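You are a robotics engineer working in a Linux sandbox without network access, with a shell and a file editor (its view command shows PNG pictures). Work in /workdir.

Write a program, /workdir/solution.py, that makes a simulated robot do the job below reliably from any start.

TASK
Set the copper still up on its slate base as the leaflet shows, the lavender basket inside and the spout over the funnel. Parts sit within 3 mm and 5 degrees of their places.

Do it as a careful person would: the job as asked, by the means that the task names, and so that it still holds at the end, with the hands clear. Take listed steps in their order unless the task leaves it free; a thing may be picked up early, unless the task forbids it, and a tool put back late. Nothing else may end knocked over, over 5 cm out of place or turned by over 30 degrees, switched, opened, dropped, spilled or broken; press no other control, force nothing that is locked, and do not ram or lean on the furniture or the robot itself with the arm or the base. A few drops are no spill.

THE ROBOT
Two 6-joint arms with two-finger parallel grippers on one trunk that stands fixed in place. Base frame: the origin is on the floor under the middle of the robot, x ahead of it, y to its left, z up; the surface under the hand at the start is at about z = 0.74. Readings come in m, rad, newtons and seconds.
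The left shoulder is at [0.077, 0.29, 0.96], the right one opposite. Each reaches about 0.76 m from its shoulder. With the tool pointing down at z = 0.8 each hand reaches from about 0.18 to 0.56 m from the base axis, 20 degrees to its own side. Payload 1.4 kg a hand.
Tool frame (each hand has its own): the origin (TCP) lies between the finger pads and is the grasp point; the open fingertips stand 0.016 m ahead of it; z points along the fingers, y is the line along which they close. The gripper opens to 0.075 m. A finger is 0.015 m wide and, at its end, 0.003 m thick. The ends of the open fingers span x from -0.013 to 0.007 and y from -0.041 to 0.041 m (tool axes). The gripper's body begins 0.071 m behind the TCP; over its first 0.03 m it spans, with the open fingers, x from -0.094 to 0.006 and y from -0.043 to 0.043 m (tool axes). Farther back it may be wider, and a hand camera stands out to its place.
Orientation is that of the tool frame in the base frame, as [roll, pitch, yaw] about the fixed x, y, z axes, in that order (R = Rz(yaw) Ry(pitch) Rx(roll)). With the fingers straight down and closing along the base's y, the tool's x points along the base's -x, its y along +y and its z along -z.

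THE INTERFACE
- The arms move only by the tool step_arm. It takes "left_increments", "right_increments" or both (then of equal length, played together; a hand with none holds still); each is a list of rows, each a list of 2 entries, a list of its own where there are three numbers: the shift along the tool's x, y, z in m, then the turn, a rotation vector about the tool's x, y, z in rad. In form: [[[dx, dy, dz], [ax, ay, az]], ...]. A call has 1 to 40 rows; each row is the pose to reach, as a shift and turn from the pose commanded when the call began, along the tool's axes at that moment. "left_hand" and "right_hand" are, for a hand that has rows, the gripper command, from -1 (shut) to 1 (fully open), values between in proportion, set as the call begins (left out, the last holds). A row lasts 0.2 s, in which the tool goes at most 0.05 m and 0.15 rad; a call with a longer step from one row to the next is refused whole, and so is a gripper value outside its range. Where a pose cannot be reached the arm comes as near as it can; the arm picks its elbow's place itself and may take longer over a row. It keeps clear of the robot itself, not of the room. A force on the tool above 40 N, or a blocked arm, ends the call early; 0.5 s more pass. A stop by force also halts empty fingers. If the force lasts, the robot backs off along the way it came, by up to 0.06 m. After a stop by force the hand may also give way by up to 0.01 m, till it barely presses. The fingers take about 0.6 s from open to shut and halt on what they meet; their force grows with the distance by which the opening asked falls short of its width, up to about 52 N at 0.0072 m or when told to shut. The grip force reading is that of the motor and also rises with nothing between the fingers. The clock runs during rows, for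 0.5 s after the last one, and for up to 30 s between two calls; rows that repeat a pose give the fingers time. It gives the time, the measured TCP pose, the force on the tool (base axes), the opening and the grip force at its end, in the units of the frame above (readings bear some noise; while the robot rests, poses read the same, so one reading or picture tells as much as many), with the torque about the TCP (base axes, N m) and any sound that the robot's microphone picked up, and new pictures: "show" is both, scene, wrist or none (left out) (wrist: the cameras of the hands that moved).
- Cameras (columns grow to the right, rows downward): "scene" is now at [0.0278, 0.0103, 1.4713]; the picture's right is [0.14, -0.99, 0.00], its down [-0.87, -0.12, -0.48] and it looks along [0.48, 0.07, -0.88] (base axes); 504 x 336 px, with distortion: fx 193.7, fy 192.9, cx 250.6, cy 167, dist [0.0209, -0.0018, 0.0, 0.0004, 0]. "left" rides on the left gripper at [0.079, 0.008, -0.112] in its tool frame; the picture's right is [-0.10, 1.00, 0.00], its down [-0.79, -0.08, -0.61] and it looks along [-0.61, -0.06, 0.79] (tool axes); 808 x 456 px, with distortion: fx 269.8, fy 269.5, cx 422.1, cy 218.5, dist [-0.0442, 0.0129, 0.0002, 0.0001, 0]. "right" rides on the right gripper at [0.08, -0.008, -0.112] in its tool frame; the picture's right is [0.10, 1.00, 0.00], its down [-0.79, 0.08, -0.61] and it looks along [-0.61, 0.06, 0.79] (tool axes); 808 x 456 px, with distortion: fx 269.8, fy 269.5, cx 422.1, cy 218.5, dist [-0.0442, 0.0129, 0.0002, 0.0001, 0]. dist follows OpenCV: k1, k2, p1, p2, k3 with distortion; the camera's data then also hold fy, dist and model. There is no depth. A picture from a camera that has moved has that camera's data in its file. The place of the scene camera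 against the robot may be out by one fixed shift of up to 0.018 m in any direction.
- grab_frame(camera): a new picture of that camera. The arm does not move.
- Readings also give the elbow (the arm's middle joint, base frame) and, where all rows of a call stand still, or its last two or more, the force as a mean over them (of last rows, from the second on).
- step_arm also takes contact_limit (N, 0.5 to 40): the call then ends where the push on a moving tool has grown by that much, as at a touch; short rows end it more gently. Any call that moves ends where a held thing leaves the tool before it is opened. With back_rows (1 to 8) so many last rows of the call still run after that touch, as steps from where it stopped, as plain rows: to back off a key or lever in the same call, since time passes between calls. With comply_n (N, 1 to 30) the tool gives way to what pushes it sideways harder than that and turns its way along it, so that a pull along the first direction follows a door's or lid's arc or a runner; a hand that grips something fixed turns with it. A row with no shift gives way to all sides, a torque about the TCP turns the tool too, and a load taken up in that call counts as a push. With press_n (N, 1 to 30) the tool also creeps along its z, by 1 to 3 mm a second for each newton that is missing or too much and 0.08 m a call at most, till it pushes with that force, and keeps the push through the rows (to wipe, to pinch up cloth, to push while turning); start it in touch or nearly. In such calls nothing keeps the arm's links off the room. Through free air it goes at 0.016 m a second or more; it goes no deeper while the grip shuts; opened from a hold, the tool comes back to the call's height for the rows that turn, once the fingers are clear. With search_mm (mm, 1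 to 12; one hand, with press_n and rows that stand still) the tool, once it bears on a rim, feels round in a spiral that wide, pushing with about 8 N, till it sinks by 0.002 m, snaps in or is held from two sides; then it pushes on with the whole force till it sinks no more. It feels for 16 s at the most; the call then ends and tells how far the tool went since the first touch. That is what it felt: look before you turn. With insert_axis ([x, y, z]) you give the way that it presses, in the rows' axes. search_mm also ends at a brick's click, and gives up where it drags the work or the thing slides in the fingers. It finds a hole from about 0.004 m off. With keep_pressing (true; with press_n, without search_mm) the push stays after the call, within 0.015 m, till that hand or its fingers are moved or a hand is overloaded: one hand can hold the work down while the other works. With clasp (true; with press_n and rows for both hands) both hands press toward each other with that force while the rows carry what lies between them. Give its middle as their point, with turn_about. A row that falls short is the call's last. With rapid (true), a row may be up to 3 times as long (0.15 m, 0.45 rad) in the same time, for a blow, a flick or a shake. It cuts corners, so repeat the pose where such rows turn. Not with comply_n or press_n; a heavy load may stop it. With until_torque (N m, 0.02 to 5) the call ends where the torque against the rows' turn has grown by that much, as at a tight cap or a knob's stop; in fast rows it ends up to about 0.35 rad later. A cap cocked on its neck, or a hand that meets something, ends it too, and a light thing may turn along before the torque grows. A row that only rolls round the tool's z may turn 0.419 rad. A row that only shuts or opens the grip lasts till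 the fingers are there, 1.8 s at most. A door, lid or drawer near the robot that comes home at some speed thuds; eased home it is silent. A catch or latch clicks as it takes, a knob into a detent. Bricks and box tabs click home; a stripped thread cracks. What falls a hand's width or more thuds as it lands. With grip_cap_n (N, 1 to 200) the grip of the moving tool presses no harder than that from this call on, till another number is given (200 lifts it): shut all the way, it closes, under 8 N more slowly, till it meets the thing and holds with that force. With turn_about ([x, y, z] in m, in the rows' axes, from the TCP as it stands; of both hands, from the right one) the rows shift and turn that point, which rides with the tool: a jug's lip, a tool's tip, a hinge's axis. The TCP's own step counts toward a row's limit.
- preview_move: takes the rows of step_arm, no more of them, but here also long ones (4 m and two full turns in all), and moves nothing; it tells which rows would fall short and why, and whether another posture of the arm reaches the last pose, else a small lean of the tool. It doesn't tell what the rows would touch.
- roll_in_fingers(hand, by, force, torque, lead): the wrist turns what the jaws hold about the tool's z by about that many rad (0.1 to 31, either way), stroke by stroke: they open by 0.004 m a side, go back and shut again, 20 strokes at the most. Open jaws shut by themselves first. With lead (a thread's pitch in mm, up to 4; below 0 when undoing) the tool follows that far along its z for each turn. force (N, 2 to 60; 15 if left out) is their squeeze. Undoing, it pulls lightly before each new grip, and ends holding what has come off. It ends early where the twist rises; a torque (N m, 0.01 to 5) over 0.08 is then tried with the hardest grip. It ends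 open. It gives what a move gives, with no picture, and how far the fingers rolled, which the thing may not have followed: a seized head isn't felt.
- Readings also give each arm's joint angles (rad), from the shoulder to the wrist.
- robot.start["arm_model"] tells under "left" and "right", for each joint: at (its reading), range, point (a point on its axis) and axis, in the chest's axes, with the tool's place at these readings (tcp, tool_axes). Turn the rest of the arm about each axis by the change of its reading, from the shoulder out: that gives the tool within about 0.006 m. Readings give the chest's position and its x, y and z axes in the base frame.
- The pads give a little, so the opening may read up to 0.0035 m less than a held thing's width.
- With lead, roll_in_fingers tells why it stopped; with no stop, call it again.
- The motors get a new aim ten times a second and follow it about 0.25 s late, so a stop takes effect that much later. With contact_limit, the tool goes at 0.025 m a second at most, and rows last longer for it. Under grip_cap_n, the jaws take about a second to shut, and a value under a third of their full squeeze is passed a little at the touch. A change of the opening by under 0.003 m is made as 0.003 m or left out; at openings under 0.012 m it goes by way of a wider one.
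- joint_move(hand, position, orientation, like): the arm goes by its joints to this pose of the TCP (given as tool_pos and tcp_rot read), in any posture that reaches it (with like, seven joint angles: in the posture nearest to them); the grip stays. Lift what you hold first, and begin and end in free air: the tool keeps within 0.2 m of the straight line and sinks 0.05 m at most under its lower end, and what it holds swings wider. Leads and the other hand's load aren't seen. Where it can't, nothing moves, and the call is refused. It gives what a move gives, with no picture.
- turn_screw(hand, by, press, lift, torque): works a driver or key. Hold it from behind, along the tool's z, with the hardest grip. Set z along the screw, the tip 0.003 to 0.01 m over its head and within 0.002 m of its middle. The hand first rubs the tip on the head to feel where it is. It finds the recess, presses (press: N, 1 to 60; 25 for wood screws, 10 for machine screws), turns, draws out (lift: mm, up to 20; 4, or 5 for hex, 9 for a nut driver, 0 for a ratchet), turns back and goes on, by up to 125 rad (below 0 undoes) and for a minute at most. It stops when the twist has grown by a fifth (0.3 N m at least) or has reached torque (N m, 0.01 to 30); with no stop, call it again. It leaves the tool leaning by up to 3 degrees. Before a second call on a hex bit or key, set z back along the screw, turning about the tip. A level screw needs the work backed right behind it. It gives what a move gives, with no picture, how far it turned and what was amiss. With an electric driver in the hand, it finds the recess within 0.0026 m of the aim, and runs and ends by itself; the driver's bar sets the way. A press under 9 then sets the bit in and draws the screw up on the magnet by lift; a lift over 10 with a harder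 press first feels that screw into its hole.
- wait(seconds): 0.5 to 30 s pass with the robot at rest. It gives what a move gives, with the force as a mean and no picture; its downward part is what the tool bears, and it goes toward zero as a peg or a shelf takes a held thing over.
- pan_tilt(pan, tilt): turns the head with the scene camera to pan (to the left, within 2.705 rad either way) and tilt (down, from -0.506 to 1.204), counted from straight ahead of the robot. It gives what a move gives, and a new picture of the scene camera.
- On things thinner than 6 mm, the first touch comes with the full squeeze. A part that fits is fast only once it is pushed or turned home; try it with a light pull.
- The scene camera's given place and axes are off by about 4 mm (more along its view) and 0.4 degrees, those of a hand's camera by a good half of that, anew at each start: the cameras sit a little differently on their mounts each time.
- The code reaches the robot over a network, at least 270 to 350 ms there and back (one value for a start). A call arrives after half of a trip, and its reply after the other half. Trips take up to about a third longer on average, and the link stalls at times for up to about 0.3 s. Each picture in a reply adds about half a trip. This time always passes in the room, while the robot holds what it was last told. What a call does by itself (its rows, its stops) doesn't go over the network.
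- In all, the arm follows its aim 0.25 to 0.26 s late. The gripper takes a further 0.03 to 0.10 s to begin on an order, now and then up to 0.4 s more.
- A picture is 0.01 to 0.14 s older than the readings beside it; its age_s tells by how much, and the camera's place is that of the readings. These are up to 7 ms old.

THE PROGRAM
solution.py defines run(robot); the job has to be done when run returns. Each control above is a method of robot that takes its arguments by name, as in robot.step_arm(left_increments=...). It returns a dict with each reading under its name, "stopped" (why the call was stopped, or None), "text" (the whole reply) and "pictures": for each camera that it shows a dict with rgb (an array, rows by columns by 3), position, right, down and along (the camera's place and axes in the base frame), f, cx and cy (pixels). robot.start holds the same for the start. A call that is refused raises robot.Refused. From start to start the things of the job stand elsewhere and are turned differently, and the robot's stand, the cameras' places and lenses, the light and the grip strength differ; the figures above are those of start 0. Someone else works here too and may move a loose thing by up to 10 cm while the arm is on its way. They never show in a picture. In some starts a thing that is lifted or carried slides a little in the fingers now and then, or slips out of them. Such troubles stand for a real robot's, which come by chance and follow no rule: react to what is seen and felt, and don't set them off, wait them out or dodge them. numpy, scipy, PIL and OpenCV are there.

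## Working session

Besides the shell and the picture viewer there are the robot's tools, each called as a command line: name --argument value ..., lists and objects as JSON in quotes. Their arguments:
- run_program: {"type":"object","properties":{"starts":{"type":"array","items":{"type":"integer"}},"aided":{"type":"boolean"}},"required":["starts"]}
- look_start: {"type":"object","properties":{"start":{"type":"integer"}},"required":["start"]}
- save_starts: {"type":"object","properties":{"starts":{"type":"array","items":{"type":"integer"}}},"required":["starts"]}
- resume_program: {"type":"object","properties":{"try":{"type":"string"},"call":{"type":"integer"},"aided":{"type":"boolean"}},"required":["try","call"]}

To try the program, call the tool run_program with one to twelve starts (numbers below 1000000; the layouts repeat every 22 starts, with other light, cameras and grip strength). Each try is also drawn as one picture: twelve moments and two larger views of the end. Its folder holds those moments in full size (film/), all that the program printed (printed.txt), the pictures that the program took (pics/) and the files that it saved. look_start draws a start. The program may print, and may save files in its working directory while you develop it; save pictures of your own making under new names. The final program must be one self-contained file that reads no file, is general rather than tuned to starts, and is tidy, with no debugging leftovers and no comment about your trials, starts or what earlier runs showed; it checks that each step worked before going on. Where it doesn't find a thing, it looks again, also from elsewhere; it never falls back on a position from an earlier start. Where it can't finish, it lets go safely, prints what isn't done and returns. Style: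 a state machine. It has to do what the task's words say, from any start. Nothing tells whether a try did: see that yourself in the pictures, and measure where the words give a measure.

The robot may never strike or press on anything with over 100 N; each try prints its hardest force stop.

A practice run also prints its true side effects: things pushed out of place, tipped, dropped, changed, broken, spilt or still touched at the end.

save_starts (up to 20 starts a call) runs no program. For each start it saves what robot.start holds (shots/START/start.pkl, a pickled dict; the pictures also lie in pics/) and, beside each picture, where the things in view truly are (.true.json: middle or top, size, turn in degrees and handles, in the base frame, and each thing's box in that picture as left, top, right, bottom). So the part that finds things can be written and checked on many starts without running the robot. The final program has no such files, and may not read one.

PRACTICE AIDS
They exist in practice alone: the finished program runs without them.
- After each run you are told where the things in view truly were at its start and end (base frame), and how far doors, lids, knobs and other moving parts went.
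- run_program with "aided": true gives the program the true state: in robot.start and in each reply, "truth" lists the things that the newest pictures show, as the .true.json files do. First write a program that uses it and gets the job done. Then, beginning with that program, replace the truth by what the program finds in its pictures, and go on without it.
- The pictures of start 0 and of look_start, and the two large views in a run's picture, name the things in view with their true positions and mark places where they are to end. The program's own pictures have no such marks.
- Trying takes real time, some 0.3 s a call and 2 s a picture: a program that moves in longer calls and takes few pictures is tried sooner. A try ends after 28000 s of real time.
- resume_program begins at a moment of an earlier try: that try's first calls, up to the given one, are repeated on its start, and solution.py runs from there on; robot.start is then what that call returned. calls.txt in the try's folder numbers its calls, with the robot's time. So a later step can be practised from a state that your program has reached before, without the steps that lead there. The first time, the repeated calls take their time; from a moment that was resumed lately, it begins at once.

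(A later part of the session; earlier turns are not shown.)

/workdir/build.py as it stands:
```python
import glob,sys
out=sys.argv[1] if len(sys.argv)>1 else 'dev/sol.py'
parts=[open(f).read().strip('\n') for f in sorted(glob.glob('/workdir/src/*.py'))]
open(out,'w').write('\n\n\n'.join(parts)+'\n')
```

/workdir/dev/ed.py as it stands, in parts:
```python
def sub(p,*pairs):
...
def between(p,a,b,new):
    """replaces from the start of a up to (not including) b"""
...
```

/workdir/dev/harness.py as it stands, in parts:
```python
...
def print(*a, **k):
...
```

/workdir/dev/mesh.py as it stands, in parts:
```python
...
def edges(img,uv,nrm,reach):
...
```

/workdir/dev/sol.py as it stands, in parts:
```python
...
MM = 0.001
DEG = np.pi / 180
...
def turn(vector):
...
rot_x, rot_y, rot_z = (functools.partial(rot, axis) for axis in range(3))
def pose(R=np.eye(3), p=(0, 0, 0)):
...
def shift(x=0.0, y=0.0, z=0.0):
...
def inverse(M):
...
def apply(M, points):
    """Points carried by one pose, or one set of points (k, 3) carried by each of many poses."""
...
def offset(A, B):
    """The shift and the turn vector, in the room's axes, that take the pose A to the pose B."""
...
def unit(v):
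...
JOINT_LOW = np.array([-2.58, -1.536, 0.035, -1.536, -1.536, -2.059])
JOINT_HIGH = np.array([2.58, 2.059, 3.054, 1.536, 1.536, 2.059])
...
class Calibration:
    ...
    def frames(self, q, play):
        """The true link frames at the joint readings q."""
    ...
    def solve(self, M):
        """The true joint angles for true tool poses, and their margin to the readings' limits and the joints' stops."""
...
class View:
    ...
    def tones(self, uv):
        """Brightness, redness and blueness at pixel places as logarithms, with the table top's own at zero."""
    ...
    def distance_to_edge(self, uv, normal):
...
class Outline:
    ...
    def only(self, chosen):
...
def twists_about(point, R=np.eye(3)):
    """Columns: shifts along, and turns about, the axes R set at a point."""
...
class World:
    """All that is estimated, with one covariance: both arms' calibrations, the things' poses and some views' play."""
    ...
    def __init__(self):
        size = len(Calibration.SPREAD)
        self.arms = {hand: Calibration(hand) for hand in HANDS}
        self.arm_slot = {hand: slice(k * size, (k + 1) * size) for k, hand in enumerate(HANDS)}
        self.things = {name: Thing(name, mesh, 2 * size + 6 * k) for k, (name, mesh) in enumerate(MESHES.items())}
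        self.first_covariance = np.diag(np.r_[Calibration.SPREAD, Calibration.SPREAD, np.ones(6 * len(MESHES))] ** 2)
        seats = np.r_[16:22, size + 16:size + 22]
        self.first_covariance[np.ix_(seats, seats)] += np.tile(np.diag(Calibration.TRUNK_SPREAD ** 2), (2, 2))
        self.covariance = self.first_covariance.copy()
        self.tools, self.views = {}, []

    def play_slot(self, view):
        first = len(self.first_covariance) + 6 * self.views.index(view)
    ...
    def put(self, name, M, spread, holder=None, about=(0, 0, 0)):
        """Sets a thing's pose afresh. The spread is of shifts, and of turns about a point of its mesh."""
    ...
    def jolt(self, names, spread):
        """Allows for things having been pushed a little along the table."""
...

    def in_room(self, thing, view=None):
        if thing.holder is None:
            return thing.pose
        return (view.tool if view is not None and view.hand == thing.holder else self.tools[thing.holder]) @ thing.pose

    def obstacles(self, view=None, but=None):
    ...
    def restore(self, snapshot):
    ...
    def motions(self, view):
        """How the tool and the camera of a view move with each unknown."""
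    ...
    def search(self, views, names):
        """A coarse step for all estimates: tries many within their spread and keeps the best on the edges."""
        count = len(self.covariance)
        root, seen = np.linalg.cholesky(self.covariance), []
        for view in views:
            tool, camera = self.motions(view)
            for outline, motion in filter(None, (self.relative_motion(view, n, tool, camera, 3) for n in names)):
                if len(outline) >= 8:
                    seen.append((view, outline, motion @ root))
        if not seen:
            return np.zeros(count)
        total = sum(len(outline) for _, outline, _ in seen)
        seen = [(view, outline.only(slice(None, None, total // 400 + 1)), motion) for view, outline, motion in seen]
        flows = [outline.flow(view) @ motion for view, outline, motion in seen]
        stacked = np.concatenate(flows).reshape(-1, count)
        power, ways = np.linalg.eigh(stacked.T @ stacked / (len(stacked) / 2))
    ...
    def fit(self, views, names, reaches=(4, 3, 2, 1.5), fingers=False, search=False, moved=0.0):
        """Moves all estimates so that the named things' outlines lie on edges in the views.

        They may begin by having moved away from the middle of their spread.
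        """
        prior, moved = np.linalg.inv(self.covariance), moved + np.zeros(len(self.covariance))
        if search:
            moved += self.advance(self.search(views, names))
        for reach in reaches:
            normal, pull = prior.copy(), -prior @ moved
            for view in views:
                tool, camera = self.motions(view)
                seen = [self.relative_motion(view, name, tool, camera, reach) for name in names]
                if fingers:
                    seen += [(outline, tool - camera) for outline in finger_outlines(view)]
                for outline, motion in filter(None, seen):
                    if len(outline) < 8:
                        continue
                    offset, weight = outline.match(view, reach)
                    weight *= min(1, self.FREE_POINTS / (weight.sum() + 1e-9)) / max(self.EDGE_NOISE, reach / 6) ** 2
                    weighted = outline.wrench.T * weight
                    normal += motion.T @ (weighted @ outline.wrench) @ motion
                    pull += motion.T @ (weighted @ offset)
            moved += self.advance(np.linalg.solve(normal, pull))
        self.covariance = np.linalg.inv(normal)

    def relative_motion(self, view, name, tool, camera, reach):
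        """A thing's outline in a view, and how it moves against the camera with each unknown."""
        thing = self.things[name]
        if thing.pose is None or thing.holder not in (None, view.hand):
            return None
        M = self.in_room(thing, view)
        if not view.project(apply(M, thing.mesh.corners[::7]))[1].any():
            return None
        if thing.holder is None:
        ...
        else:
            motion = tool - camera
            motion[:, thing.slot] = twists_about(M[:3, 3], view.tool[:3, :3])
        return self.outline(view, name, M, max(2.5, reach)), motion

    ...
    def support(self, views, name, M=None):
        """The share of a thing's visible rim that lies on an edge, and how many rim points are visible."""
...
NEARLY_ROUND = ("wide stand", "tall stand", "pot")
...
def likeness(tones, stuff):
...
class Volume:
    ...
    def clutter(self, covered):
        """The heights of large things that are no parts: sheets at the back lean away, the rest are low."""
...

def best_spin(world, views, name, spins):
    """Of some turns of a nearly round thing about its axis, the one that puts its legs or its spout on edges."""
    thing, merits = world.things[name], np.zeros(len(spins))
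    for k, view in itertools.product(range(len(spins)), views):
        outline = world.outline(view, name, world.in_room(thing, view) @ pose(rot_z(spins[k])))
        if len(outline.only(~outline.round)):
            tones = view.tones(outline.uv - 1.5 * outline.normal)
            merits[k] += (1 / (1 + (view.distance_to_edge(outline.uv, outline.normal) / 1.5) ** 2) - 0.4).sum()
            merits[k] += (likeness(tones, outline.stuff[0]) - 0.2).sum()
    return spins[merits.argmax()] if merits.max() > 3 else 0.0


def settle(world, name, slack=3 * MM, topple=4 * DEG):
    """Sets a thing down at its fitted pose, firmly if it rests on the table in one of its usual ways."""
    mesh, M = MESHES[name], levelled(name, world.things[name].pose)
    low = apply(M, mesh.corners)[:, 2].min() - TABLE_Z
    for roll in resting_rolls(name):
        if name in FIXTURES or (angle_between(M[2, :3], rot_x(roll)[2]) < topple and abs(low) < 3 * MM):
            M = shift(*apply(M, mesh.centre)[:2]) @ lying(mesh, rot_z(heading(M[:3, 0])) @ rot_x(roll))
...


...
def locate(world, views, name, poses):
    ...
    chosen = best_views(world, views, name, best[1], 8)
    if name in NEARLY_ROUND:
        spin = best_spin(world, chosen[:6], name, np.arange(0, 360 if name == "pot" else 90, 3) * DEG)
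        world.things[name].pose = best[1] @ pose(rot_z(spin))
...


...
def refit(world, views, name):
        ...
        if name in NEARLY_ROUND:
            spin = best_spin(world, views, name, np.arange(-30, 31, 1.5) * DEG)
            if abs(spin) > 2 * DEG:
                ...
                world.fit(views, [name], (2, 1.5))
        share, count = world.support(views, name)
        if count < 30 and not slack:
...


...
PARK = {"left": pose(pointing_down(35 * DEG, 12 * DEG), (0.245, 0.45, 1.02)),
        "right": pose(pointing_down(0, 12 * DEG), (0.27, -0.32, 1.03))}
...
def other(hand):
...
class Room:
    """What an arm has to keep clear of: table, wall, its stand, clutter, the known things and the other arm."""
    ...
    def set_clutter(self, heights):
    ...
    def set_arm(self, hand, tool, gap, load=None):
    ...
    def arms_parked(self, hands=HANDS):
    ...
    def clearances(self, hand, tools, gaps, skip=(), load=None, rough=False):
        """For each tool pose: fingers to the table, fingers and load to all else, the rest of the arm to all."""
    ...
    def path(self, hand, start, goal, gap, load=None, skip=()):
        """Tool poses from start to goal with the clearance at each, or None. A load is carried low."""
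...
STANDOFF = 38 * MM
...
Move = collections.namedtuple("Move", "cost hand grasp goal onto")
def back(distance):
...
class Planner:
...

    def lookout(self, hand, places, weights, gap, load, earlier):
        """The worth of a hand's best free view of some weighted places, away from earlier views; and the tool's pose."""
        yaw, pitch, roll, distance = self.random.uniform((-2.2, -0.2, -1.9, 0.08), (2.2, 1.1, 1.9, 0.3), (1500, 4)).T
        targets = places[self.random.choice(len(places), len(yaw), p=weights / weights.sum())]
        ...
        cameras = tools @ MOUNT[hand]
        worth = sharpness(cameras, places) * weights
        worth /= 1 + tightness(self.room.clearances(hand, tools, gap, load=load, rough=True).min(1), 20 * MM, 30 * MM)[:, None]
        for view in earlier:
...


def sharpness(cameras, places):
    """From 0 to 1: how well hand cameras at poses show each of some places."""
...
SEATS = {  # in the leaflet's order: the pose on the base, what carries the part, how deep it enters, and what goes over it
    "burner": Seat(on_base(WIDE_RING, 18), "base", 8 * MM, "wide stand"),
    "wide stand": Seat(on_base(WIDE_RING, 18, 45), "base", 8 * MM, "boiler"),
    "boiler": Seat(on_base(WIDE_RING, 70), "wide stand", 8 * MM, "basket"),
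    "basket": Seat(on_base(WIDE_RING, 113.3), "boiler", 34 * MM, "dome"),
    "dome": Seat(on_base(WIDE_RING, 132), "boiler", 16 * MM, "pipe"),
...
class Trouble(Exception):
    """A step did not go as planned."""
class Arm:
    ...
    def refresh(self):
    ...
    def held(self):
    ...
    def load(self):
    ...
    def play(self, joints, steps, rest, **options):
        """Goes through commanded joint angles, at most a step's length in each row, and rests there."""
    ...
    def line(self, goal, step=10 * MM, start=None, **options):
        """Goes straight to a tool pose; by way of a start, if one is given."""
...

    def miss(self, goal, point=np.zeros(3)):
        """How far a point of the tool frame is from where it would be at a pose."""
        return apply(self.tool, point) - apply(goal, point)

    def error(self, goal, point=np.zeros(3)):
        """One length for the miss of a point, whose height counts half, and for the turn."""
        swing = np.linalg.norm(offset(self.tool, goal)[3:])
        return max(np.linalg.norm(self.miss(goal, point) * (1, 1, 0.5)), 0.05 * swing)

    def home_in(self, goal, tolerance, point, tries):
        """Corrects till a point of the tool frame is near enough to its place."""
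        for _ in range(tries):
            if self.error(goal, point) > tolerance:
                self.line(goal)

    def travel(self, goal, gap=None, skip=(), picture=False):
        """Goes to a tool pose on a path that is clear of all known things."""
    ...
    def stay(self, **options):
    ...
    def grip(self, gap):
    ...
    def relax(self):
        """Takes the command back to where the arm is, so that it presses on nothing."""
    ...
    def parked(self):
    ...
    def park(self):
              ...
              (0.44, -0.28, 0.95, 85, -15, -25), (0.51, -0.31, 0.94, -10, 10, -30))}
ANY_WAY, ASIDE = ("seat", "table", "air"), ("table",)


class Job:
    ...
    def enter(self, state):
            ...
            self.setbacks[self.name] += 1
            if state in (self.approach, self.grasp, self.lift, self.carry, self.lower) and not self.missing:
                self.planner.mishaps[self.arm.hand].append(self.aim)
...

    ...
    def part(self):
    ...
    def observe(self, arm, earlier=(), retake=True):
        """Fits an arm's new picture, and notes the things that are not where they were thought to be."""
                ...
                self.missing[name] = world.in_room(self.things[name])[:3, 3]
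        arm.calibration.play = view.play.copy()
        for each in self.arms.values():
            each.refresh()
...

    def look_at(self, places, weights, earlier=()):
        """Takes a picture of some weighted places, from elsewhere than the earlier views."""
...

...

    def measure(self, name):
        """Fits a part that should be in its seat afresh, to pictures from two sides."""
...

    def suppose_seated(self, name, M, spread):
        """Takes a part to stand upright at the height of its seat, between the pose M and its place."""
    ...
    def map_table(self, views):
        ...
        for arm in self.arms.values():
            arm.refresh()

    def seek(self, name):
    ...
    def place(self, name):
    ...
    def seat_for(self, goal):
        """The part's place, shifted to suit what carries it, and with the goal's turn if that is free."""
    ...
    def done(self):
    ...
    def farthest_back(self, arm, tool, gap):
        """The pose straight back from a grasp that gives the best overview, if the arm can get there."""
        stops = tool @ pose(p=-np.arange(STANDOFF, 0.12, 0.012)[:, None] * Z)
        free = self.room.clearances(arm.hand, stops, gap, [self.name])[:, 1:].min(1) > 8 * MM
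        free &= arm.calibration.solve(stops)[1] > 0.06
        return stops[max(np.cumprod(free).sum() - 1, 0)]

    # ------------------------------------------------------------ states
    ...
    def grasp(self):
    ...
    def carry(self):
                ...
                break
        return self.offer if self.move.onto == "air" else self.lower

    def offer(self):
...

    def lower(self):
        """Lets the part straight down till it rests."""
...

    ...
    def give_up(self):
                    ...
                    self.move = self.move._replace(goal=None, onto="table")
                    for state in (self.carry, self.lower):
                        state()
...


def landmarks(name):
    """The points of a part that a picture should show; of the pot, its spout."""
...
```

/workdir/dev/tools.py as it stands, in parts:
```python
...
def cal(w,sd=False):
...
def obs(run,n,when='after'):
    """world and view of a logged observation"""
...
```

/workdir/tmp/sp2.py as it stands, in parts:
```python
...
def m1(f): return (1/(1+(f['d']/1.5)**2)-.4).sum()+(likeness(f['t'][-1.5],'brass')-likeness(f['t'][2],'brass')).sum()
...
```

View /workdir/tmp/a.png

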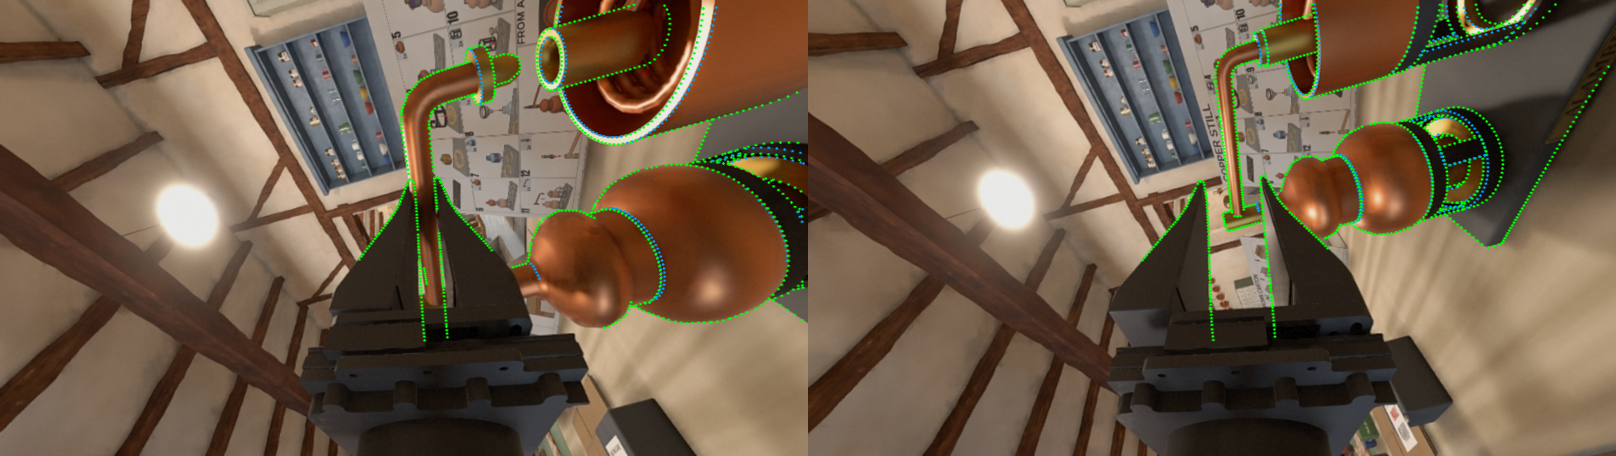

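```bash
cd /workdir && ./lg 023_start62 183 192 | cut -c1-220; echo; ./lg 023_start48 29 36 | cut -c1-220; cat src/60_room.py
```

```text
 #183 l rows 3 [ -1 -2 -15 26 37 18] F [-1 1 -2] gap 21.8 miss [ 2.7 2.3 -1.8] 0.9deg
 #184 l rows 2 [-3 -8 -6 17 44 15] F [ 0 0 -2] gap 21.8 miss [ 1. 2.3 -1.7] 0.6deg
 #185 l rows 2 [ -3 -17 -4 16 44 11] F [ 2 1 -3] gap 21.8 miss [ 1.2 0.4 -1.5] 0.3deg
 #186 l rows 2 [ -3 -21 -2 5 40 -3] F [-1 0 -3] gap 21.8 miss [-0.5 0.1 -0.3] 0.2deg
 #187 l rows 4 [-2 -9 -2 -1 38 -2] F [-3 2 -1] gap 21.8 miss [-1.1 0.3 2.1] 0.1deg
RELEASE pot #187 t=705 
 #188 l rows 1 [-1 -1 4 -1 5 -2] F [ 6 -1 2] gap 21.8
 #189 l rows 1 [-1 -3 7 -5 5 0] F [-2 1 0] gap 40.9
 #190 l rows 6 [ 2 -4 12 -5 5 2] F [-4 0 -1] gap 40.9 miss [16.5 -4.4 -5.2] 5.1deg
 OBS #190 pot 0.89/204 d1.4 [] 0.9s
CHECK pot #190 t=710 
 SITS [0.6 1.6 0.5] tilt 0.3 yaw 1.6
 #191 l rows 25 [ 2 3 4 0 8 -10] F [ 0 -1 1] gap 40.9 miss [travel] 1.6
 OBS #191 pot 0.90/158 d0.1 [] 0.8s
PLAN pipe #191 t=717 
APPROACH pipe #191 t=717 right table cost 9.2 lean 46/27
 #192 l rows 15 [ 1 7 -10 8 2 6] F [1 0 1] gap 40.9 miss [travel] 0.9



 #29 l rows 2 [ 2 3 6 -6 -3 1] F [ 1 -1 0] gap 38.5 miss [ 0.8 -0.9 1.1] 0.2deg
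RELEASE funnel #29 t=164 
 #30 l rows 1 [-1 -2 9 -9 -2 -2] F [-2 0 1] gap 38.5
 #31 l rows 1 [ 0 0 4 -4 -2 0] F [-2 -1 0] gap 58.5
 #32 l rows 11 [ 3 -10 -1 4 6 5] F [ 0 -1 -1] gap 58.5 miss [ 0.3 0.3 -2.3] 0.3deg
 OBS #32 funne 0.97/80 d1.2 [] 1.4s
CHECK funnel #32 t=170 
PLAN burner #32 t=170 
APPROACH burner #32 t=170 left seat cost 1.2 lean 0/0
!! burner: the left arm finds no free way
RECOVER burner #32 t=170 
 #33 l rows 1 [ 1 0 2 -3 0 0] F [0 0 1] gap 58.5
 #34 l rows 1 [ 2 -1 4 -6 0 -1] F [-1 -1 -1] gap 67.7
PLAN burner #34 t=177 
APPROACH burner #34 t=177 left seat cost 1.2 lean 0/0
 #35 l rows 7 [ 2 -3 -7 5 -1 3] F [ 1 1 -1] gap 67.7 miss [travel] 2.4
 OBS #35 burne 0.99/77 d0.4 [] 0.5s
 #36 l rows 7 [-1 7 -2 2 -2 -1] F [1 0 0] gap 67.7 miss [-0.1 -0.2 -0.1] 0.2deg
 OBS #36 burne 0.99/106 d0.1 [] 0.5s
GRASP burner #36 t=186 

# ---------------------------------------------------------------- room for the arms

def finger_spheres():
    """Rows of x, y, z and radius that fill the finger on the +y side of a shut hand."""
    levels, fronts, thicknesses, backs = np.transpose([(z, b[0], c[1], d) for z, _, b, c, d in FINGER_SECTIONS])
    rows, z = [], levels[-1] - 1.4
    while z > -55:
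        front, radius, back = (np.interp(z, levels, row) for row in (fronts, thicknesses / 2, backs))
        count = int((front - back) / max(1.9 * radius, 4)) + 1
        rows += [(x, radius, z, radius) for x in np.linspace(back + radius, front - radius, count)]
        z -= max(1.5 * radius, 4)
    return np.array(rows) * MM


FINGER_SPHERES = finger_spheres()
HAND_SPHERES = MM * np.array(
    [(x, y, z, 18) for x in (-82, -55, -28, -2) for y in (-32, -11, 11, 32) for z in (-75, -92)]
    + [(-44, 0, z, 38) for z in (-115, -145, -175, -200)] + [(83, 0, -120, 30), (52, 0, -120, 20), (22, 0, -115, 20)])
LINK_SPHERES = {3: MM * np.array([(0, 0, z, 46) for z in (0, 37, 74)] + [(-30, 0, 60, 44), (-60, 0, 74, 45)]),
                2: MM * np.array([(0, 0, 0, 58)] + [(-60, 0, z, 52) for z in (10, 60, 110, 160, 205)]),
                1: MM * np.array([(0, 0, 200, 58)])}
GUARDED_FINGER = MM * np.array([(3, 1, 11, 10), (-6, -3, -10, 21), (-21, -7, -30, 30), (0, 10, -37, 15), (0, 19, -57, 14),
                                (-43, -4, -58, 36), (-84, 13, -61, 19)])
GUARDED_HAND = MM * np.array([(-14, 19, -77, 29), (-75, 24, -82, 25), (87, 0, -119, 22), (-45, 0, -172, 37)])
FAR = 60 * MM
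PARK = {"left": pose(pointing_down(35 * DEG, 12 * DEG), (0.245, 0.45, 1.02)),
        "right": pose(pointing_down(0, 12 * DEG), (0.27, -0.32, 1.03))}


def finger_points(gaps, spheres=FINGER_SPHERES):
    """In the tool frame, for each gap: the centres of both fingers' spheres; and their radii."""
    one = spheres[:, :3] + np.multiply.outer(np.asarray(gaps) / 2, Y)[..., None, :]
    return np.concatenate([one, one * (1, -1, 1)], -2), np.tile(spheres[:, 3], 2)


def trunk_distance(points):
    """From points to the robot's deck, mast and shoulders."""
    x, y, z = np.moveaxis(points, -1, 0)
    deck = np.hypot(np.maximum(x - DECK_FRONT, 0), np.maximum(z - DECK_TOP, 0))
    shoulder = np.hypot(np.hypot(x - 0.06, np.abs(y) - 0.3), np.maximum(z - 0.978, 0)) - 0.055
    return np.minimum(np.minimum(deck, shoulder), np.hypot(x, y) - 0.05)


def guard_clearances(calibration, q, gaps):
    """For true joint angles: how far the robot, which goes by its readings, is from refusing to come nearer to itself."""
    tools = forward(calibration.hand, q - calibration.values[:6])
    spheres = finger_points(gaps, GUARDED_FINGER), finger_points(0.0, GUARDED_HAND)
    return np.min([(trunk_distance(apply(tools, centres)) - radii).min(1) for centres, radii in spheres], 0)


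def body(calibration, tools, q, gaps, load=None, rough=False):
    """An arm as spheres at each of many tool poses: centres, radii, and how many are of the fingers and the load."""
    fingers, radii = finger_points(gaps, FINGER_SPHERES[::4] + (0, 0, 0, 1.5 * MM) if rough else FINGER_SPHERES)
    if load is not None:
        fingers = np.concatenate([fingers, np.broadcast_to(load[:, :3], (len(tools), len(load), 3))], 1)
        radii = np.r_[radii, load[:, 3]]
    frames = link_frames(calibration.hand, q)
    centres = [apply(tools, fingers), apply(tools, HAND_SPHERES[:, :3])]
    centres += [apply(calibration.seat() @ frames[k], spheres[:, :3]) for k, spheres in LINK_SPHERES.items()]
    others = [spheres[:, 3] for spheres in (HAND_SPHERES, *LINK_SPHERES.values())]
    return np.concatenate(centres, 1), np.concatenate([radii, *others]), len(radii)


def other(hand):
    return HANDS[1 - HANDS.index(hand)]


class Room:
    """What an arm has to keep clear of: table, wall, its stand, clutter, the known things and the other arm."""

    def __init__(self, world):
        self.world = world
        self.near_edge, self.right_edge = 0.15, -0.25
        self.clutter = self.heights = None
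        self.bodies = {}
        self.floor, self.ghosts = TABLE_Z, []

    def set_clutter(self, heights):
        self.heights = heights
        cells = np.argwhere(heights[::2, ::2, None] > np.arange(0, 0.3, 2 * Volume.CELL)) * 2 * Volume.CELL
        self.clutter = Field(cells + (*TABLE_AREA[0], TABLE_Z), 2 * Volume.CELL, FAR) if len(cells) else None

    def open_places(self):
        """Points just over the table, all over the part of it that is free of tall things."""
        cells = np.argwhere(self.heights[::8, ::8] <= Volume.LOW_CLUTTER) * 8 * Volume.CELL + TABLE_AREA[0]
        cells = cells[(cells > (self.near_edge, self.right_edge)).all(1) & (cells[:, 0] < 0.72)]
        return np.column_stack([cells, np.full(len(cells), TABLE_Z + 25 * MM)])

    def set_arm(self, hand, tool, gap, load=None):
        calibration = self.world.arms[hand]
        centres, radii, _ = body(calibration, tool[None], calibration.solve(tool[None])[0], [gap], load)
        self.bodies[hand] = np.float32(centres[0]), np.float32(radii)

    @contextlib.contextmanager
    def arms_parked(self, hands=HANDS):
        actual = dict(self.bodies)
        for hand in hands:
            self.set_arm(hand, PARK[hand], 0.0)
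        try:
            yield
        finally:
            self.bodies = actual

    @contextlib.contextmanager
    def wary_of(self, names, ghosts):
        """Keeps the arms above things that may be anywhere, and off meshes at poses where these may still be."""
        heights = [np.ptp(MESHES[name].corners @ rot_x(roll)[2]) for name in names for roll in likely_rolls(name)]
        self.floor, self.ghosts = TABLE_Z + max(heights), ghosts
        try:
            yield
        finally:
            self.floor, self.ghosts = TABLE_Z, []

    def distances(self, points, radii, skip=(), beside=None):
        """From spheres to all but the table and the things to skip; beside names an arm that is in the way."""
        points, radii = np.float32(points), np.broadcast_to(np.float32(radii), points.shape[:-1])
        wall = points[..., 1] - min(-0.48, self.right_edge - 0.18)
        distance = np.minimum(np.minimum(wall, trunk_distance(points)), FAR + radii)
        if self.clutter is not None:
            distance = np.minimum(distance, self.clutter(points) - 3 * MM)
        standing = [(thing.mesh, thing.pose) for thing in self.world.things.values()
                    if thing.pose is not None and thing.holder is None and thing.name not in skip]
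        for mesh, M in standing + self.ghosts:
            corners = apply(M, mesh.corners)
            near = within_box(points, distance, corners.min(0), corners.max(0))
            distance[near] = np.minimum(distance[near], mesh.distance(apply(inverse(M), points[near])))
        if beside in self.bodies:
            centres, sizes = self.bodies[beside]
            near = within_box(points, distance, (centres - sizes[:, None]).min(0), (centres + sizes[:, None]).max(0))
            for group in (sizes < 6 * MM, (sizes >= 6 * MM) & (sizes < 25 * MM), sizes >= 25 * MM):
                found, k = cKDTree(centres[group]).query(points[near])
                distance[near] = np.minimum(distance[near], found - sizes[group][k])
        return distance - radii

    def clearances(self, hand, tools, gaps, skip=(), load=None, rough=False):
        """For each tool pose: fingers to the table, fingers and load to all else, the rest of the arm to all."""
        calibration, gaps = self.world.arms[hand], np.broadcast_to(gaps, len(tools))
        q = calibration.solve(tools)[0]
        centres, radii, count = body(calibration, tools, q, gaps, load, rough)
        height, distance = centres[..., 2] - radii - self.floor, self.distances(centres, radii, skip, other(hand))
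        rest = np.minimum(np.minimum(height, distance)[:, count:].min(1), guard_clearances(calibration, q, gaps) + MM)
        return np.column_stack([height[:, :count].min(1), distance[:, :count].min(1), rest])

    def path(self, hand, start, goal, gap, load=None, skip=()):
        """Tool poses from start to goal with the clearance at each, or None. A load is carried low."""
        best = None
        for lanes in ((4,) if load is not None else (0, 4)):
            tools, ends = self.lattice(hand, start, goal, lanes)
            shape, tools = tools.shape[:3], tools.reshape(-1, 4, 4)
            margin, clearance = self.world.arms[hand].solve(tools)[1], np.full(len(tools), -1.0)
            reached = margin > min(0.04, *margin[ends] - 0.01)
            clearance[reached] = self.clearances(hand, tools[reached], gap, skip, load, rough=True).min(1)
            wanted = 40 * MM if load is None else 28 * MM
            toll = 1 + 30 * np.maximum(1 - clearance / wanted, 0) ** 3 + 20 * np.maximum(0.2 - margin, 0)
            if load is not None:
                toll += 12 * (tools[:, 2, 3] - tools[:, 2, 3].min())
            least = min(8 * MM, *clearance[ends] - 1.5 * MM)
            route = cheapest_route(tools, np.where(reached & (clearance > least), toll, np.inf), shape, *ends)
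            if route is not None:
                best = smoothed(tools[route]), clearance[route]
                if clearance[route].min() > min(20 * MM, *clearance[ends] - 3 * MM):
                    break
        return best

    def lattice(self, hand, start, goal, lanes):
        """Tool poses by progress, lane and height between two poses, and the indices of these two."""
        calibration, (a, b) = self.world.arms[hand], (start[:3, 3], goal[:3, 3])
        q0, q1 = calibration.solve(np.array([start, goal]))[0]
        count = int(max(np.linalg.norm((b - a)[:2]) / 0.016, np.abs(q1 - q0).max() / 0.12)) + 3
        progress = np.linspace(0, 1, count)[:, None]
        R = (calibration.seat() @ forward(hand, q0 + progress * (q1 - q0)))[:, :3, :3]
        low, high = sorted((a[2], b[2]))
        heights = np.r_[np.linspace(low, high, int((high - low) / 0.018) + 2), np.arange(high + 0.016, max(high + 0.1, 1.13), 0.018)]
        aside = np.arange(-lanes, lanes + 1)[:, None] * 0.028 * unit(np.cross(Z, b - a + 1e-6 * X))
        places = ((a + progress * (b - a))[:, None] + aside)[:, :, None] * (1, 1, 0) + heights[:, None] * Z
        ends = [(k, lanes, np.abs(heights - z).argmin()) for k, z in ((0, a[2]), (count - 1, b[2]))]
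        return pose(R[:, None, None], places), np.ravel_multi_index(np.transpose(ends), places.shape[:3])


def within_box(points, reach, low, high):
    outside = np.maximum(np.abs(points - np.float32(high + low) / 2) - np.float32(high - low) / 2, 0)
    return np.square(outside) @ np.ones(3, np.float32) < np.square(np.maximum(reach, 1e-3))


def cheapest_route(tools, toll, shape, first, last):
    """The indices of the cheapest way through a lattice of poses, or None."""
    cells = np.argwhere(np.isfinite(toll).reshape(shape))
    sources, targets = [], []
    for step in itertools.product((0, 1), (-1, 0, 1), (-1, 0, 1)):
        inside = ((cells + step >= 0) & (cells + step < shape)).all(1) & any(step)
        sources.append(np.ravel_multi_index(cells[inside].T, shape))
        targets.append(np.ravel_multi_index((cells[inside] + step).T, shape))
    i, j = np.concatenate(sources), np.concatenate(targets)
    length = np.linalg.norm(tools[i, :3] * (0.05, 0.05, 0.05, 1) - tools[j, :3] * (0.05, 0.05, 0.05, 1), axis=(1, 2))
    cost = (length + 1e-6) * (toll[i] + toll[j])
    graph = sparse.csr_matrix((cost[np.isfinite(cost)], (i[np.isfinite(cost)], j[np.isfinite(cost)])), (len(toll),) * 2)
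    before, route = sparse.csgraph.dijkstra(graph, indices=first, return_predecessors=True)[1], [last]
    while route[-1] != first:
        route.append(before[route[-1]])
        if route[-1] < 0:
            return None
    return route[::-1]


def smoothed(tools):
    tools = tools.copy()
    tools[1:-1, :3, 3] = (tools[:-2, :3, 3] + 3 * tools[1:-1, :3, 3] + tools[2:, :3, 3]) / 5
    return tools
```

```bash
cd /workdir && ./py - <<'EOF'
from tools import *
C={c['n']:c for c in pickle.load(open('runs/023_start62/calls.pkl','rb'))}
for n in (187,189,190): print(n,C[n]['q']); print(C[n]['cmd'])
print(JOINT_LOW,JOINT_HIGH)
w,v=obs('023_start62',190); cal(w)
s=pickle.load(open('runs/023_start48/state0032_approach.pkl','rb')); w=World(); w.restore(s['world']); m=Move(*s['move'])
C={c['n']:c for c in pickle.load(open('runs/023_start48/calls.pkl','rb'))}
R=Room(w); R.near_edge,R.right_edge=s['edges']; R.set_clutter(np.load('runs/023_start48/clutter.npy')); R.set_arm('right',PARK['right'],.075)
T=w.arms['left'].frames(C[32]['q'],s['play']['left'])[-1]; aim=w.things['burner'].pose@m.grasp['tool']
print(T,aim,w.arms['left'].solve(T),R.clearances('left',T[None],.0677)*1e3)
for d in np.arange(STANDOFF,.12,.012): G=aim@back(d); print('%.3f'%d,w.arms['left'].solve(G),R.clearances('left',G[None],.0677,rough=True)*1e3,R.path('left',T,G,.0677) is not None)
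EOF
```

```text
187 [-0.39  0.84  1.13  1.32  1.16  1.75]
[[-0.39  0.82  1.11  1.36  1.21  1.75]
 [-0.39  0.83  1.12  1.34  1.2   1.75]
 [-0.39  0.83  1.13  1.32  1.2   1.75]
 [-0.39  0.83  1.13  1.32  1.2   1.75]]
189 [-0.39  0.84  1.13  1.33  1.16  1.75]
[[-0.39  0.84  1.13  1.32  1.16  1.75]]
190 [-0.31  0.93  0.92  1.53  1.13  1.94]
[[-0.37  0.87  1.07  1.41  1.15  1.8 ]
 [-0.34  0.89  1.02  1.49  1.15  1.86]
 [-0.32  0.91  0.97  1.53  1.14  1.91]
 [-0.31  0.93  0.93  1.53  1.14  1.94]
 [-0.31  0.93  0.93  1.53  1.14  1.94]
 [-0.31  0.93  0.93  1.53  1.14  1.94]]
[-2.58 -1.54  0.04 -1.54 -1.54 -2.06] [2.58 2.06 3.05 1.54 1.54 2.06]
l [0.45 0.68 0.22 0.3  1.74 0.11] [0.03 0.03 0.46 1.06] [ 0.52  2.57 -0.62] [-0.07  0.17  0.25] [ 1.72  0.42 -3.25] [ 0.12 -0.86 -0.01]
r [-0.37  0.03  0.03 -2.48 -1.16 -1.29] [0.04 0.03 0.52 1.39] [ 1.33  1.94 -2.06] [-0.06 -0.14 -0.06] [-0.35  0.26 -2.11] [-0.11 -0.72 -0.01]
[[ 0.17 -0.98  0.09  0.57]
 [-0.85 -0.19 -0.49  0.27]
 [ 0.5   0.   -0.87  0.87]
 [ 0.    0.    0.    1.  ]] [[ 0.26  0.97  0.    0.48]
 [ 0.97 -0.26 -0.    0.26]
 [-0.    0.   -1.    0.77]
 [ 0.    0.    0.    1.  ]] (array([ 0.18,  1.02,  0.95,  1.18,  0.52, -1.59]), np.float64(0.36567840986474626)) [[113.83  60.    60.  ]]
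0.038 (array([-0.19,  0.74,  1.55,  0.87,  0.01,  1.64]), np.float64(0.4294709918736424)) [[49.  25.8 60. ]] True
0.050 (array([-0.19,  0.72,  1.53,  0.91,  0.01,  1.64]), np.float64(0.4292867308553599)) [[61.   35.29 60.  ]] True
0.062 (array([-0.19,  0.7 ,  1.51,  0.95,  0.01,  1.64]), np.float64(0.42910270317574223)) [[73.   42.72 60.  ]] True
0.074 (array([-0.19,  0.69,  1.49,  0.99,  0.01,  1.64]), np.float64(0.42891890840427954)) [[85.   51.79 60.  ]] True
0.086 (array([-0.19,  0.67,  1.47,  1.03,  0.01,  1.64]), np.float64(0.4287353461114874)) [[97. 60. 60.]] True
0.098 (array([-0.19,  0.66,  1.44,  1.07,  0.01,  1.64]), np.float64(0.4285520158689036)) [[109.  60.  60.]] False
0.110 (array([-0.19,  0.65,  1.41,  1.11,  0.01,  1.64]), np.float64(0.4283689172490875)) [[121.  60.  60.]] False
```

```bash
cd /workdir && cp -r src tmp/src_v16 && cat dev/ed.py && cat > tmp/e1.py <<'EOF'
from ed import *
# --- spin merit
between('50','def best_spin(','def settle(','''def best_spin(world, views, name, spins, inertia=0.0):
    """Of some turns of a nearly round thing about its axis, the one that puts its legs or its spout on edges.

    Some inertia keeps the thing as it is where the views can hardly tell.
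    """
    thing, merits = world.things[name], -inertia * np.minimum(np.abs(spins) / DEG, 9)
    for k, view in itertools.product(range(len(spins)), views):
        outline = world.outline(view, name, world.in_room(thing, view) @ pose(rot_z(spins[k])))
        if len(outline.only(~outline.round)):
            within, beside = (likeness(view.tones(outline.uv + step * outline.normal), outline.stuff[0]) for step in (-1.5, 2))
            merits[k] += (1 / (1 + (view.distance_to_edge(outline.uv, outline.normal) / 1.5) ** 2) - 0.4 + within - beside).sum()
    return spins[merits.argmax()] if merits.max() > 3 else 0.0


''')
sub('50','spin = best_spin(world, views, name, np.arange(-30, 31, 1.5) * DEG)','spin = best_spin(world, views, name, np.arange(-30, 31, 1.5) * DEG, 1.2)')
EOF
./py tmp/e1.py; cat >> tmp/sp2.py <<'EOF'
print()
for inertia in (0,.6,1,1.5,2):
  for e0 in (0,3,6,12):
    out=[]
    for d in D:
        S=np.array([m1(f) if f is not None else 0 for f in d['F']])
        r=[]
        for sg in (1,-1):
            T=S-inertia*np.minimum(np.abs(spins-sg*e0),9); b=spins[T.argmax()] if T.max()>3 else sg*e0
            r.append(abs(b) if abs(b-sg*e0)>2 else e0)
        out.append(r)
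    out=np.array(out); print(inertia,e0,*['%s %s'%(lab,np.percentile(out[k],[50,90,100])) for lab,k in (('head',side<.4),('mid',(side>=.4)&(side<.7)),('side',side>=.7))])
EOF
./py tmp/sp2.py | tail -20
```

```text
def sub(p,*pairs):
    p=p if '/' in p else __import__('glob').glob('/workdir/src/'+p+'*')[0]
    s=open(p).read()
    for a,b in zip(pairs[::2],pairs[1::2]):
        assert s.count(a)==1,(p,a,s.count(a)); s=s.replace(a,b)
    open(p,'w').write(s)
def between(p,a,b,new):
    """replaces from the start of a up to (not including) b"""
    p=p if '/' in p else __import__('glob').glob('/workdir/src/'+p+'*')[0]
    s=open(p).read(); assert s.count(a)==1,(a,s.count(a)); i=s.index(a); j=s.index(b,i+1) if b else len(s)
    open(p,'w').write(s[:i]+new+s[j:])
0 0 head [0.   2.25 3.  ] mid [0.   0.68 3.  ] side [ 0.    7.72 30.  ]
0 3 head [0.75 3.   3.  ] mid [0.75 3.   3.  ] side [ 3.    7.72 30.  ]
0 6 head [0.75 2.25 3.  ] mid [0.75 1.73 3.  ] side [ 1.5   7.72 30.  ]
0 12 head [0.75 2.25 3.  ] mid [0.75 1.73 3.  ] side [ 1.5   7.72 30.  ]
0.6 0 head [0.   0.   2.25] mid [0.   0.68 3.  ] side [ 0.   5.7 30. ]
0.6 3 head [0.75 3.   3.  ] mid [1.5 3.  3. ] side [ 3.   5.7 30. ]
0.6 6 head [0.75 2.25 6.  ] mid [1.5  2.25 3.  ] side [ 1.5   6.22 30.  ]
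0.6 12 head [ 0.75  2.25 12.  ] mid [0.75 1.73 3.  ] side [ 2.25  9.45 30.  ]
1 0 head [0.   0.   2.25] mid [0.   0.68 3.  ] side [0.   5.25 6.75]
1 3 head [0.75 3.   3.  ] mid [1.12 3.   3.  ] side [ 3.    5.47 30.  ]
1 6 head [0.75 2.78 6.  ] mid [1.12 2.25 3.  ] side [ 2.25  6.   30.  ]
1 12 head [ 0.75 12.   12.  ] mid [ 1.5 12.  12. ] side [ 3. 12. 30.]
1.5 0 head [0.   0.   2.25] mid [0.   0.68 3.  ] side [0.   3.97 6.75]
1.5 3 head [0.75 3.   3.  ] mid [1.5 3.  3. ] side [ 3.    3.97 30.  ]
1.5 6 head [0.75 6.   6.  ] mid [1.5 3.  6. ] side [ 2.62  6.   30.  ]
1.5 12 head [ 0.75 12.   12.  ] mid [ 1.5 12.  12. ] side [ 3. 12. 30.]
2 0 head [0.   0.   2.25] mid [0.   0.68 3.  ] side [0.   3.22 6.75]
2 3 head [0.75 3.   3.  ] mid [1.5 3.  3. ] side [3.   3.   6.75]
2 6 head [0.75 6.   6.  ] mid [1.5 6.  6. ] side [ 3.75  6.   10.5 ]
2 12 head [12. 12. 12.] mid [ 1.5 12.  12. ] side [ 5.62 12.   12.  ]
```

```bash
cd /workdir && cat > tmp/e1.py <<'EOF'
from ed import *
between('50','def best_spin(','def settle(','''def best_spin(world, views, name, spins):
    """Of some turns of a nearly round thing about its axis, the one that puts its legs or its spout on edges."""
    thing, merits = world.things[name], np.zeros(len(spins))
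    for k, view in itertools.product(range(len(spins)), views):
        outline = world.outline(view, name, world.in_room(thing, view) @ pose(rot_z(spins[k])))
        if len(outline.only(~outline.round)):
            within, beside = (likeness(view.tones(outline.uv + step * outline.normal), outline.stuff[0]) for step in (-1.5, 2))
            merits[k] += (1 / (1 + (view.distance_to_edge(outline.uv, outline.normal) / 1.5) ** 2) - 0.4 + within - beside).sum()
    return spins[merits.argmax()] if merits.max() > 3 else 0.0


def shows_spin(world, view, name):
    """Whether a view can tell a small turn of a thing; the pot's spout, seen from its side, moves along the sight."""
    eye = apply(inverse(world.in_room(world.things[name], view)), view.eye)
    return name in NEARLY_ROUND and (name != "pot" or abs(unit(eye - (0.06, 0, 0.02))[1]) < 0.72)


''')
between('50','        if name in NEARLY_ROUND:\n            spin = best_spin(world, views','        share, count = world.support(views, name)','''        spin = best_spin(world, [view for view in views if shows_spin(world, view, name)], name, np.arange(-30, 31, 1.5) * DEG)
        if abs(spin) > 2 * DEG:
            spread = [0.7 * MM] * 3 + [0.7 * DEG, 0.7 * DEG, 2 * DEG]
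            world.put(name, thing.pose @ pose(rot_z(spin)), spread, thing.holder, thing.mesh.centre)
            world.fit(views, [name], (2, 1.5))
''')
# --- a held thing seen from the other hand
sub('40','''        self.tools, self.views = {}, []
''','''        self.tools, self.views = {}, []
        self.steady = None  # a view whose hand holds still while the other one looks at its load
''','''    def in_room(self, thing, view=None):
        if thing.holder is None:
            return thing.pose
        return (view.tool if view is not None and view.hand == thing.holder else self.tools[thing.holder]) @ thing.pose
''','''    def bearer(self, thing, view):
        """The view that tells where the hand stands that holds a thing, or None."""
        return next((each for each in (view, self.steady) if each is not None and each.hand == thing.holder), None)

    def in_room(self, thing, view=None):
        if thing.holder is None:
            return thing.pose
        bearer = self.bearer(thing, view)
        return (self.tools[thing.holder] if bearer is None else bearer.tool) @ thing.pose
''','''            tool, camera = self.motions(view)
            for outline, motion in filter(None, (self.relative_motion(view, n, tool, camera, 3) for n in names)):
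''','''            camera = self.motions(view)[1]
            for outline, motion in filter(None, (self.relative_motion(view, name, camera, 3) for name in names)):
''','self.relative_motion(view, name, tool, camera, reach) for name in names]','self.relative_motion(view, name, camera, reach) for name in names]',
'''    def relative_motion(self, view, name, tool, camera, reach):
        """A thing's outline in a view, and how it moves against the camera with each unknown."""
        thing = self.things[name]
        if thing.pose is None or thing.holder not in (None, view.hand):
            return None
''','''    def relative_motion(self, view, name, camera, reach):
        """A thing's outline in a view, and how it moves against the camera with each unknown."""
        thing = self.things[name]
        bearer = self.bearer(thing, view)
        if thing.pose is None or (thing.holder is not None and bearer is None):
            return None
''','''            motion = tool - camera
            motion[:, thing.slot] = twists_about(M[:3, 3], view.tool[:3, :3])
''','''            motion = self.motions(bearer)[0] - camera
            motion[:, thing.slot] = twists_about(M[:3, 3], bearer.tool[:3, :3])
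''')
sub('65','''    def lookout(self, hand, places, weights, gap, load, earlier):
        """The worth of a hand's best free view of some weighted places, away from earlier views; and the tool's pose."""
''','''    def lookout(self, hand, places, weights, gap, load, earlier, across):
        """The worth of a hand's best free view of some weighted places, and the tool's pose for it.

        It is away from earlier views, and looks across a direction unless that is zero.
        """
''','''        worth = sharpness(cameras, places) * weights
''','''        worth = sharpness(cameras, places) * weights * (1.1 - np.square(unit(places - cameras[:, None, :3, 3]) @ across)) ** 2
''')
sub('60','''        heights = np.r_[np.linspace(low, high, int((high - low) / 0.018) + 2), np.arange(high + 0.016, max(high + 0.1, 1.13), 0.018)]
''','''        heights = np.r_[low - 0.036, low - 0.018, np.linspace(low, high, int((high - low) / 0.018) + 2),
                        np.arange(high + 0.016, max(high + 0.1, 1.13), 0.018)]
''')
sub('70','''    def miss(self, goal, point=np.zeros(3)):
        """How far a point of the tool frame is from where it would be at a pose."""
        return apply(self.tool, point) - apply(goal, point)

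    def error(self, goal, point=np.zeros(3)):
        """One length for the miss of a point, whose height counts half, and for the turn."""
        swing = np.linalg.norm(offset(self.tool, goal)[3:])
        return max(np.linalg.norm(self.miss(goal, point) * (1, 1, 0.5)), 0.05 * swing)

    def home_in(self, goal, tolerance, point, tries):
        """Corrects till a point of the tool frame is near enough to its place."""
        for _ in range(tries):
            if self.error(goal, point) > tolerance:
''','''    def miss(self, goal, points):
        """How far points of the tool frame are from where they would be at a pose."""
        return apply(self.tool, points) - apply(goal, points)

    def error(self, goal, points=np.zeros(3)):
        """One length for the miss of some points, whose height counts half, and for the turn."""
        swing = np.linalg.norm(offset(self.tool, goal)[3:])
        return max(np.linalg.norm(self.miss(goal, points) * (1, 1, 0.5), axis=-1).max(), 0.05 * swing)

    def home_in(self, goal, tolerance, points, tries):
        """Corrects till some points of the tool frame are near enough to their places."""
        for _ in range(tries):
            if self.error(goal, points) > tolerance:
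''')
sub('80','''ANY_WAY, ASIDE = ("seat", "table", "air"), ("table",)
''','''ANY_WAY, ASIDE = ("seat", "table", "air"), ("table",)
POINTING = ("pot", "pipe")
''','''        arm.calibration.play = view.play.copy()
''','''        for each in world.views:
            each.calibration.play = each.play.copy()
''')
between('80','    def look_at(','    def measure(','''    def look_at(self, places, weights, earlier=(), across=np.zeros(3)):
        """Takes a picture of some weighted places, from elsewhere than the earlier views."""
        options, busy = [], self.giver if self.world.steady is None else self.world.steady.hand
        for arm in self.arms.values():
            if arm.hand != busy:
                with self.room.arms_parked([other(arm.hand)] if busy is None else []):
                    worth, tool = self.planner.lookout(arm.hand, places, weights, arm.gap, arm.load(), earlier, across)
                options.append((worth * (0.3 if arm.held() is not None else 1.0 if arm.parked() else 1.4), arm, tool))
        _, arm, tool = max(options, key=lambda option: option[0])
        if busy is None:
            self.arms[other(arm.hand)].park()
        arm.travel(tool, picture=True)
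        return self.observe(arm, earlier)

    def examine(self, names, earlier=()):
        """Takes another picture of some known parts; of one that points somewhere, not from its side."""
        places = np.vstack([apply(self.world.in_room(self.things[name]), landmarks(name)) for name in names])
        across = self.world.in_room(self.things[names[0]])[:3, 1] * (names[0] in POINTING)
        return self.look_at(places, np.ones(len(places)), earlier, across)

''')
sub('80','''        stops = tool @ pose(p=-np.arange(STANDOFF, 0.12, 0.012)[:, None] * Z)
''','''        stops = tool @ pose(p=-np.arange(STANDOFF - 0.012, 0.12, 0.012)[:, None] * Z)
''','''        free = self.room.clearances(arm.hand, stops, gap, [self.name])[:, 1:].min(1) > 8 * MM
        free &= arm.calibration.solve(stops)[1] > 0.06
''','''        free = self.room.clearances(arm.hand, stops, gap, [self.name])[:, 1:].min(1) > 8 * MM
        free[:2] = True
        free &= arm.calibration.solve(stops)[1] > np.r_[0, 0, [0.06] * (len(stops) - 2)]
''')
sub('80','''        return self.offer if self.move.onto == "air" else self.lower
''','''        if self.move.onto == "seat" and self.name in POINTING:
            return self.sight
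        return self.offer if self.move.onto == "air" else self.lower

    def sight(self):
        """Has the other hand look at the held part too, since one picture leaves its turn in doubt."""
        self.world.steady = self.last_view
        try:
            with contextlib.suppress(Trouble):
                self.examine([self.name], [self.last_view])
        finally:
            self.world.steady = None
        self.arms[other(self.move.hand)].park()
        if self.missing:
            raise Trouble("things are not as they were")
        return self.lower
''')
between('80','    def lower(self):','        arm.refresh()\n        arm.line(self.farthest_back(arm, arm.tool','''    def landing(self):
        """The tool's pose with the part at its goal, and the places in the tool frame at which the part comes to rest."""
        goal = self.seat_for(self.move.goal) if self.move.onto == "seat" else self.move.goal
        feet = np.array([(0, 0, 0), (0.14, 0, -0.025)])[:1 + (self.name == "pipe")]
        return goal @ inverse(self.part.pose), apply(self.part.pose, feet)

    def lower(self):
        """Lets the part straight down in stages, each of which makes up for the last one's miss."""
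        arm, (tool, feet) = self.arm, self.landing()
        depth, tolerance = (SEATS[self.name].depth, 0.9 * MM) if self.move.onto == "seat" else (0, 2 * MM)
        self.lowerings += 1
        arm.line(shift(z=depth + 7 * MM) @ tool, start=shift(z=max(arm.miss(tool, feet)[0, 2], 0)) @ tool)
        for height in np.linspace(depth + 4 * MM, 3 * MM, int(depth / (7 * MM)) + 1 + (depth > 0)):
            stage = shift(z=height) @ tool
            arm.line(stage, 6 * MM)
            if height < depth and arm.miss(stage, feet)[:, 2].min() > 4 * MM:
                raise Trouble("it is caught on the rim of its seat")
            arm.home_in(stage, tolerance, feet, 4 if height > depth else 1)
        return self.centre if self.move.onto == "seat" else self.set_down

    def centre(self):
        """Looks at the part just over its seat, and brings it to the middle."""
        self.arm.stay(picture=True)
        self.observe(self.arm)
        if self.missing:
            raise Trouble("things are not as they were")
        tool, feet = self.landing()
        self.arm.home_in(shift(z=2.5 * MM) @ tool, 0.6 * MM, feet, 3)
        return self.set_down

    def set_down(self):
        arm, (tool, feet) = self.arm, self.landing()
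        for push in (0.5 * MM, 4 * MM):
            arm.line(shift(z=-push) @ tool, 6 * MM, free=False)
            height = arm.miss(tool, feet)[:, 2].mean()
            if height < 1.8 * MM:
                break
        if self.move.onto == "seat" and height > min(0.6 * SEATS[self.name].depth, 7 * MM):
            raise Trouble(f"it stays {height / MM:.0f} mm above its seat")
        return self.release

    def release(self):
        arm, gap, M = self.arm, self.move.grasp["gap"], self.world.in_room(self.part)
        arm.grip(gap)
        arm.relax()
        if self.move.onto == "seat":
            self.suppose_seated(self.name, M, 1.1 * MM)
            self.world.jolt([name for name in self.done() if SEATS[name].cover == self.name], 0.6 * MM)
        else:
            self.part.pose, self.part.holder = M, None
            settle(self.world, self.name, 4 * MM, 25 * DEG)
''')
sub('80','(self.approach, self.grasp, self.lift, self.carry, self.lower)','(self.approach, self.grasp, self.lift, self.carry, self.lower, self.set_down)',
'for state in (self.carry, self.lower):','for state in (self.carry, self.lower, self.set_down):')
EOF
./py tmp/e1.py && python build.py && grep -n "relative_motion\|\.miss(" dev/*.py tmp/*.py | grep -v "dev/sol.py" | cut -c1-140 | head
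```

```text
dev/harness.py:43:    log('      miss', self.miss(goal, FINGERTIP if t is None else t.pose[:3, 3]) * 1e3, '%.1fdeg' % (np.linalg.norm(turn_v
tmp/e.py:100:''','''        if np.linalg.norm(arm.miss(goal, FINGERTIP)) < 7 * MM:
tmp/e1.py:44:            for outline, motion in filter(None, (self.relative_motion(view, n, tool, camera, 3) for n in names)):
tmp/e1.py:46:            for outline, motion in filter(None, (self.relative_motion(view, name, camera, 3) for name in names)):
tmp/e1.py:47:''','self.relative_motion(view, name, tool, camera, reach) for name in names]','self.relative_motion(view, name, camera, reach)
tmp/e1.py:48:'''    def relative_motion(self, view, name, tool, camera, reach):
tmp/e1.py:53:''','''    def relative_motion(self, view, name, camera, reach):
tmp/e1.py:85:        return max(np.linalg.norm(self.miss(goal, point) * (1, 1, 0.5)), 0.05 * swing)
tmp/e1.py:98:        return max(np.linalg.norm(self.miss(goal, points) * (1, 1, 0.5), axis=-1).max(), 0.05 * swing)
tmp/e1.py:170:        arm.line(shift(z=depth + 7 * MM) @ tool, start=shift(z=max(arm.miss(tool, feet)[0, 2], 0)) @ tool)
```

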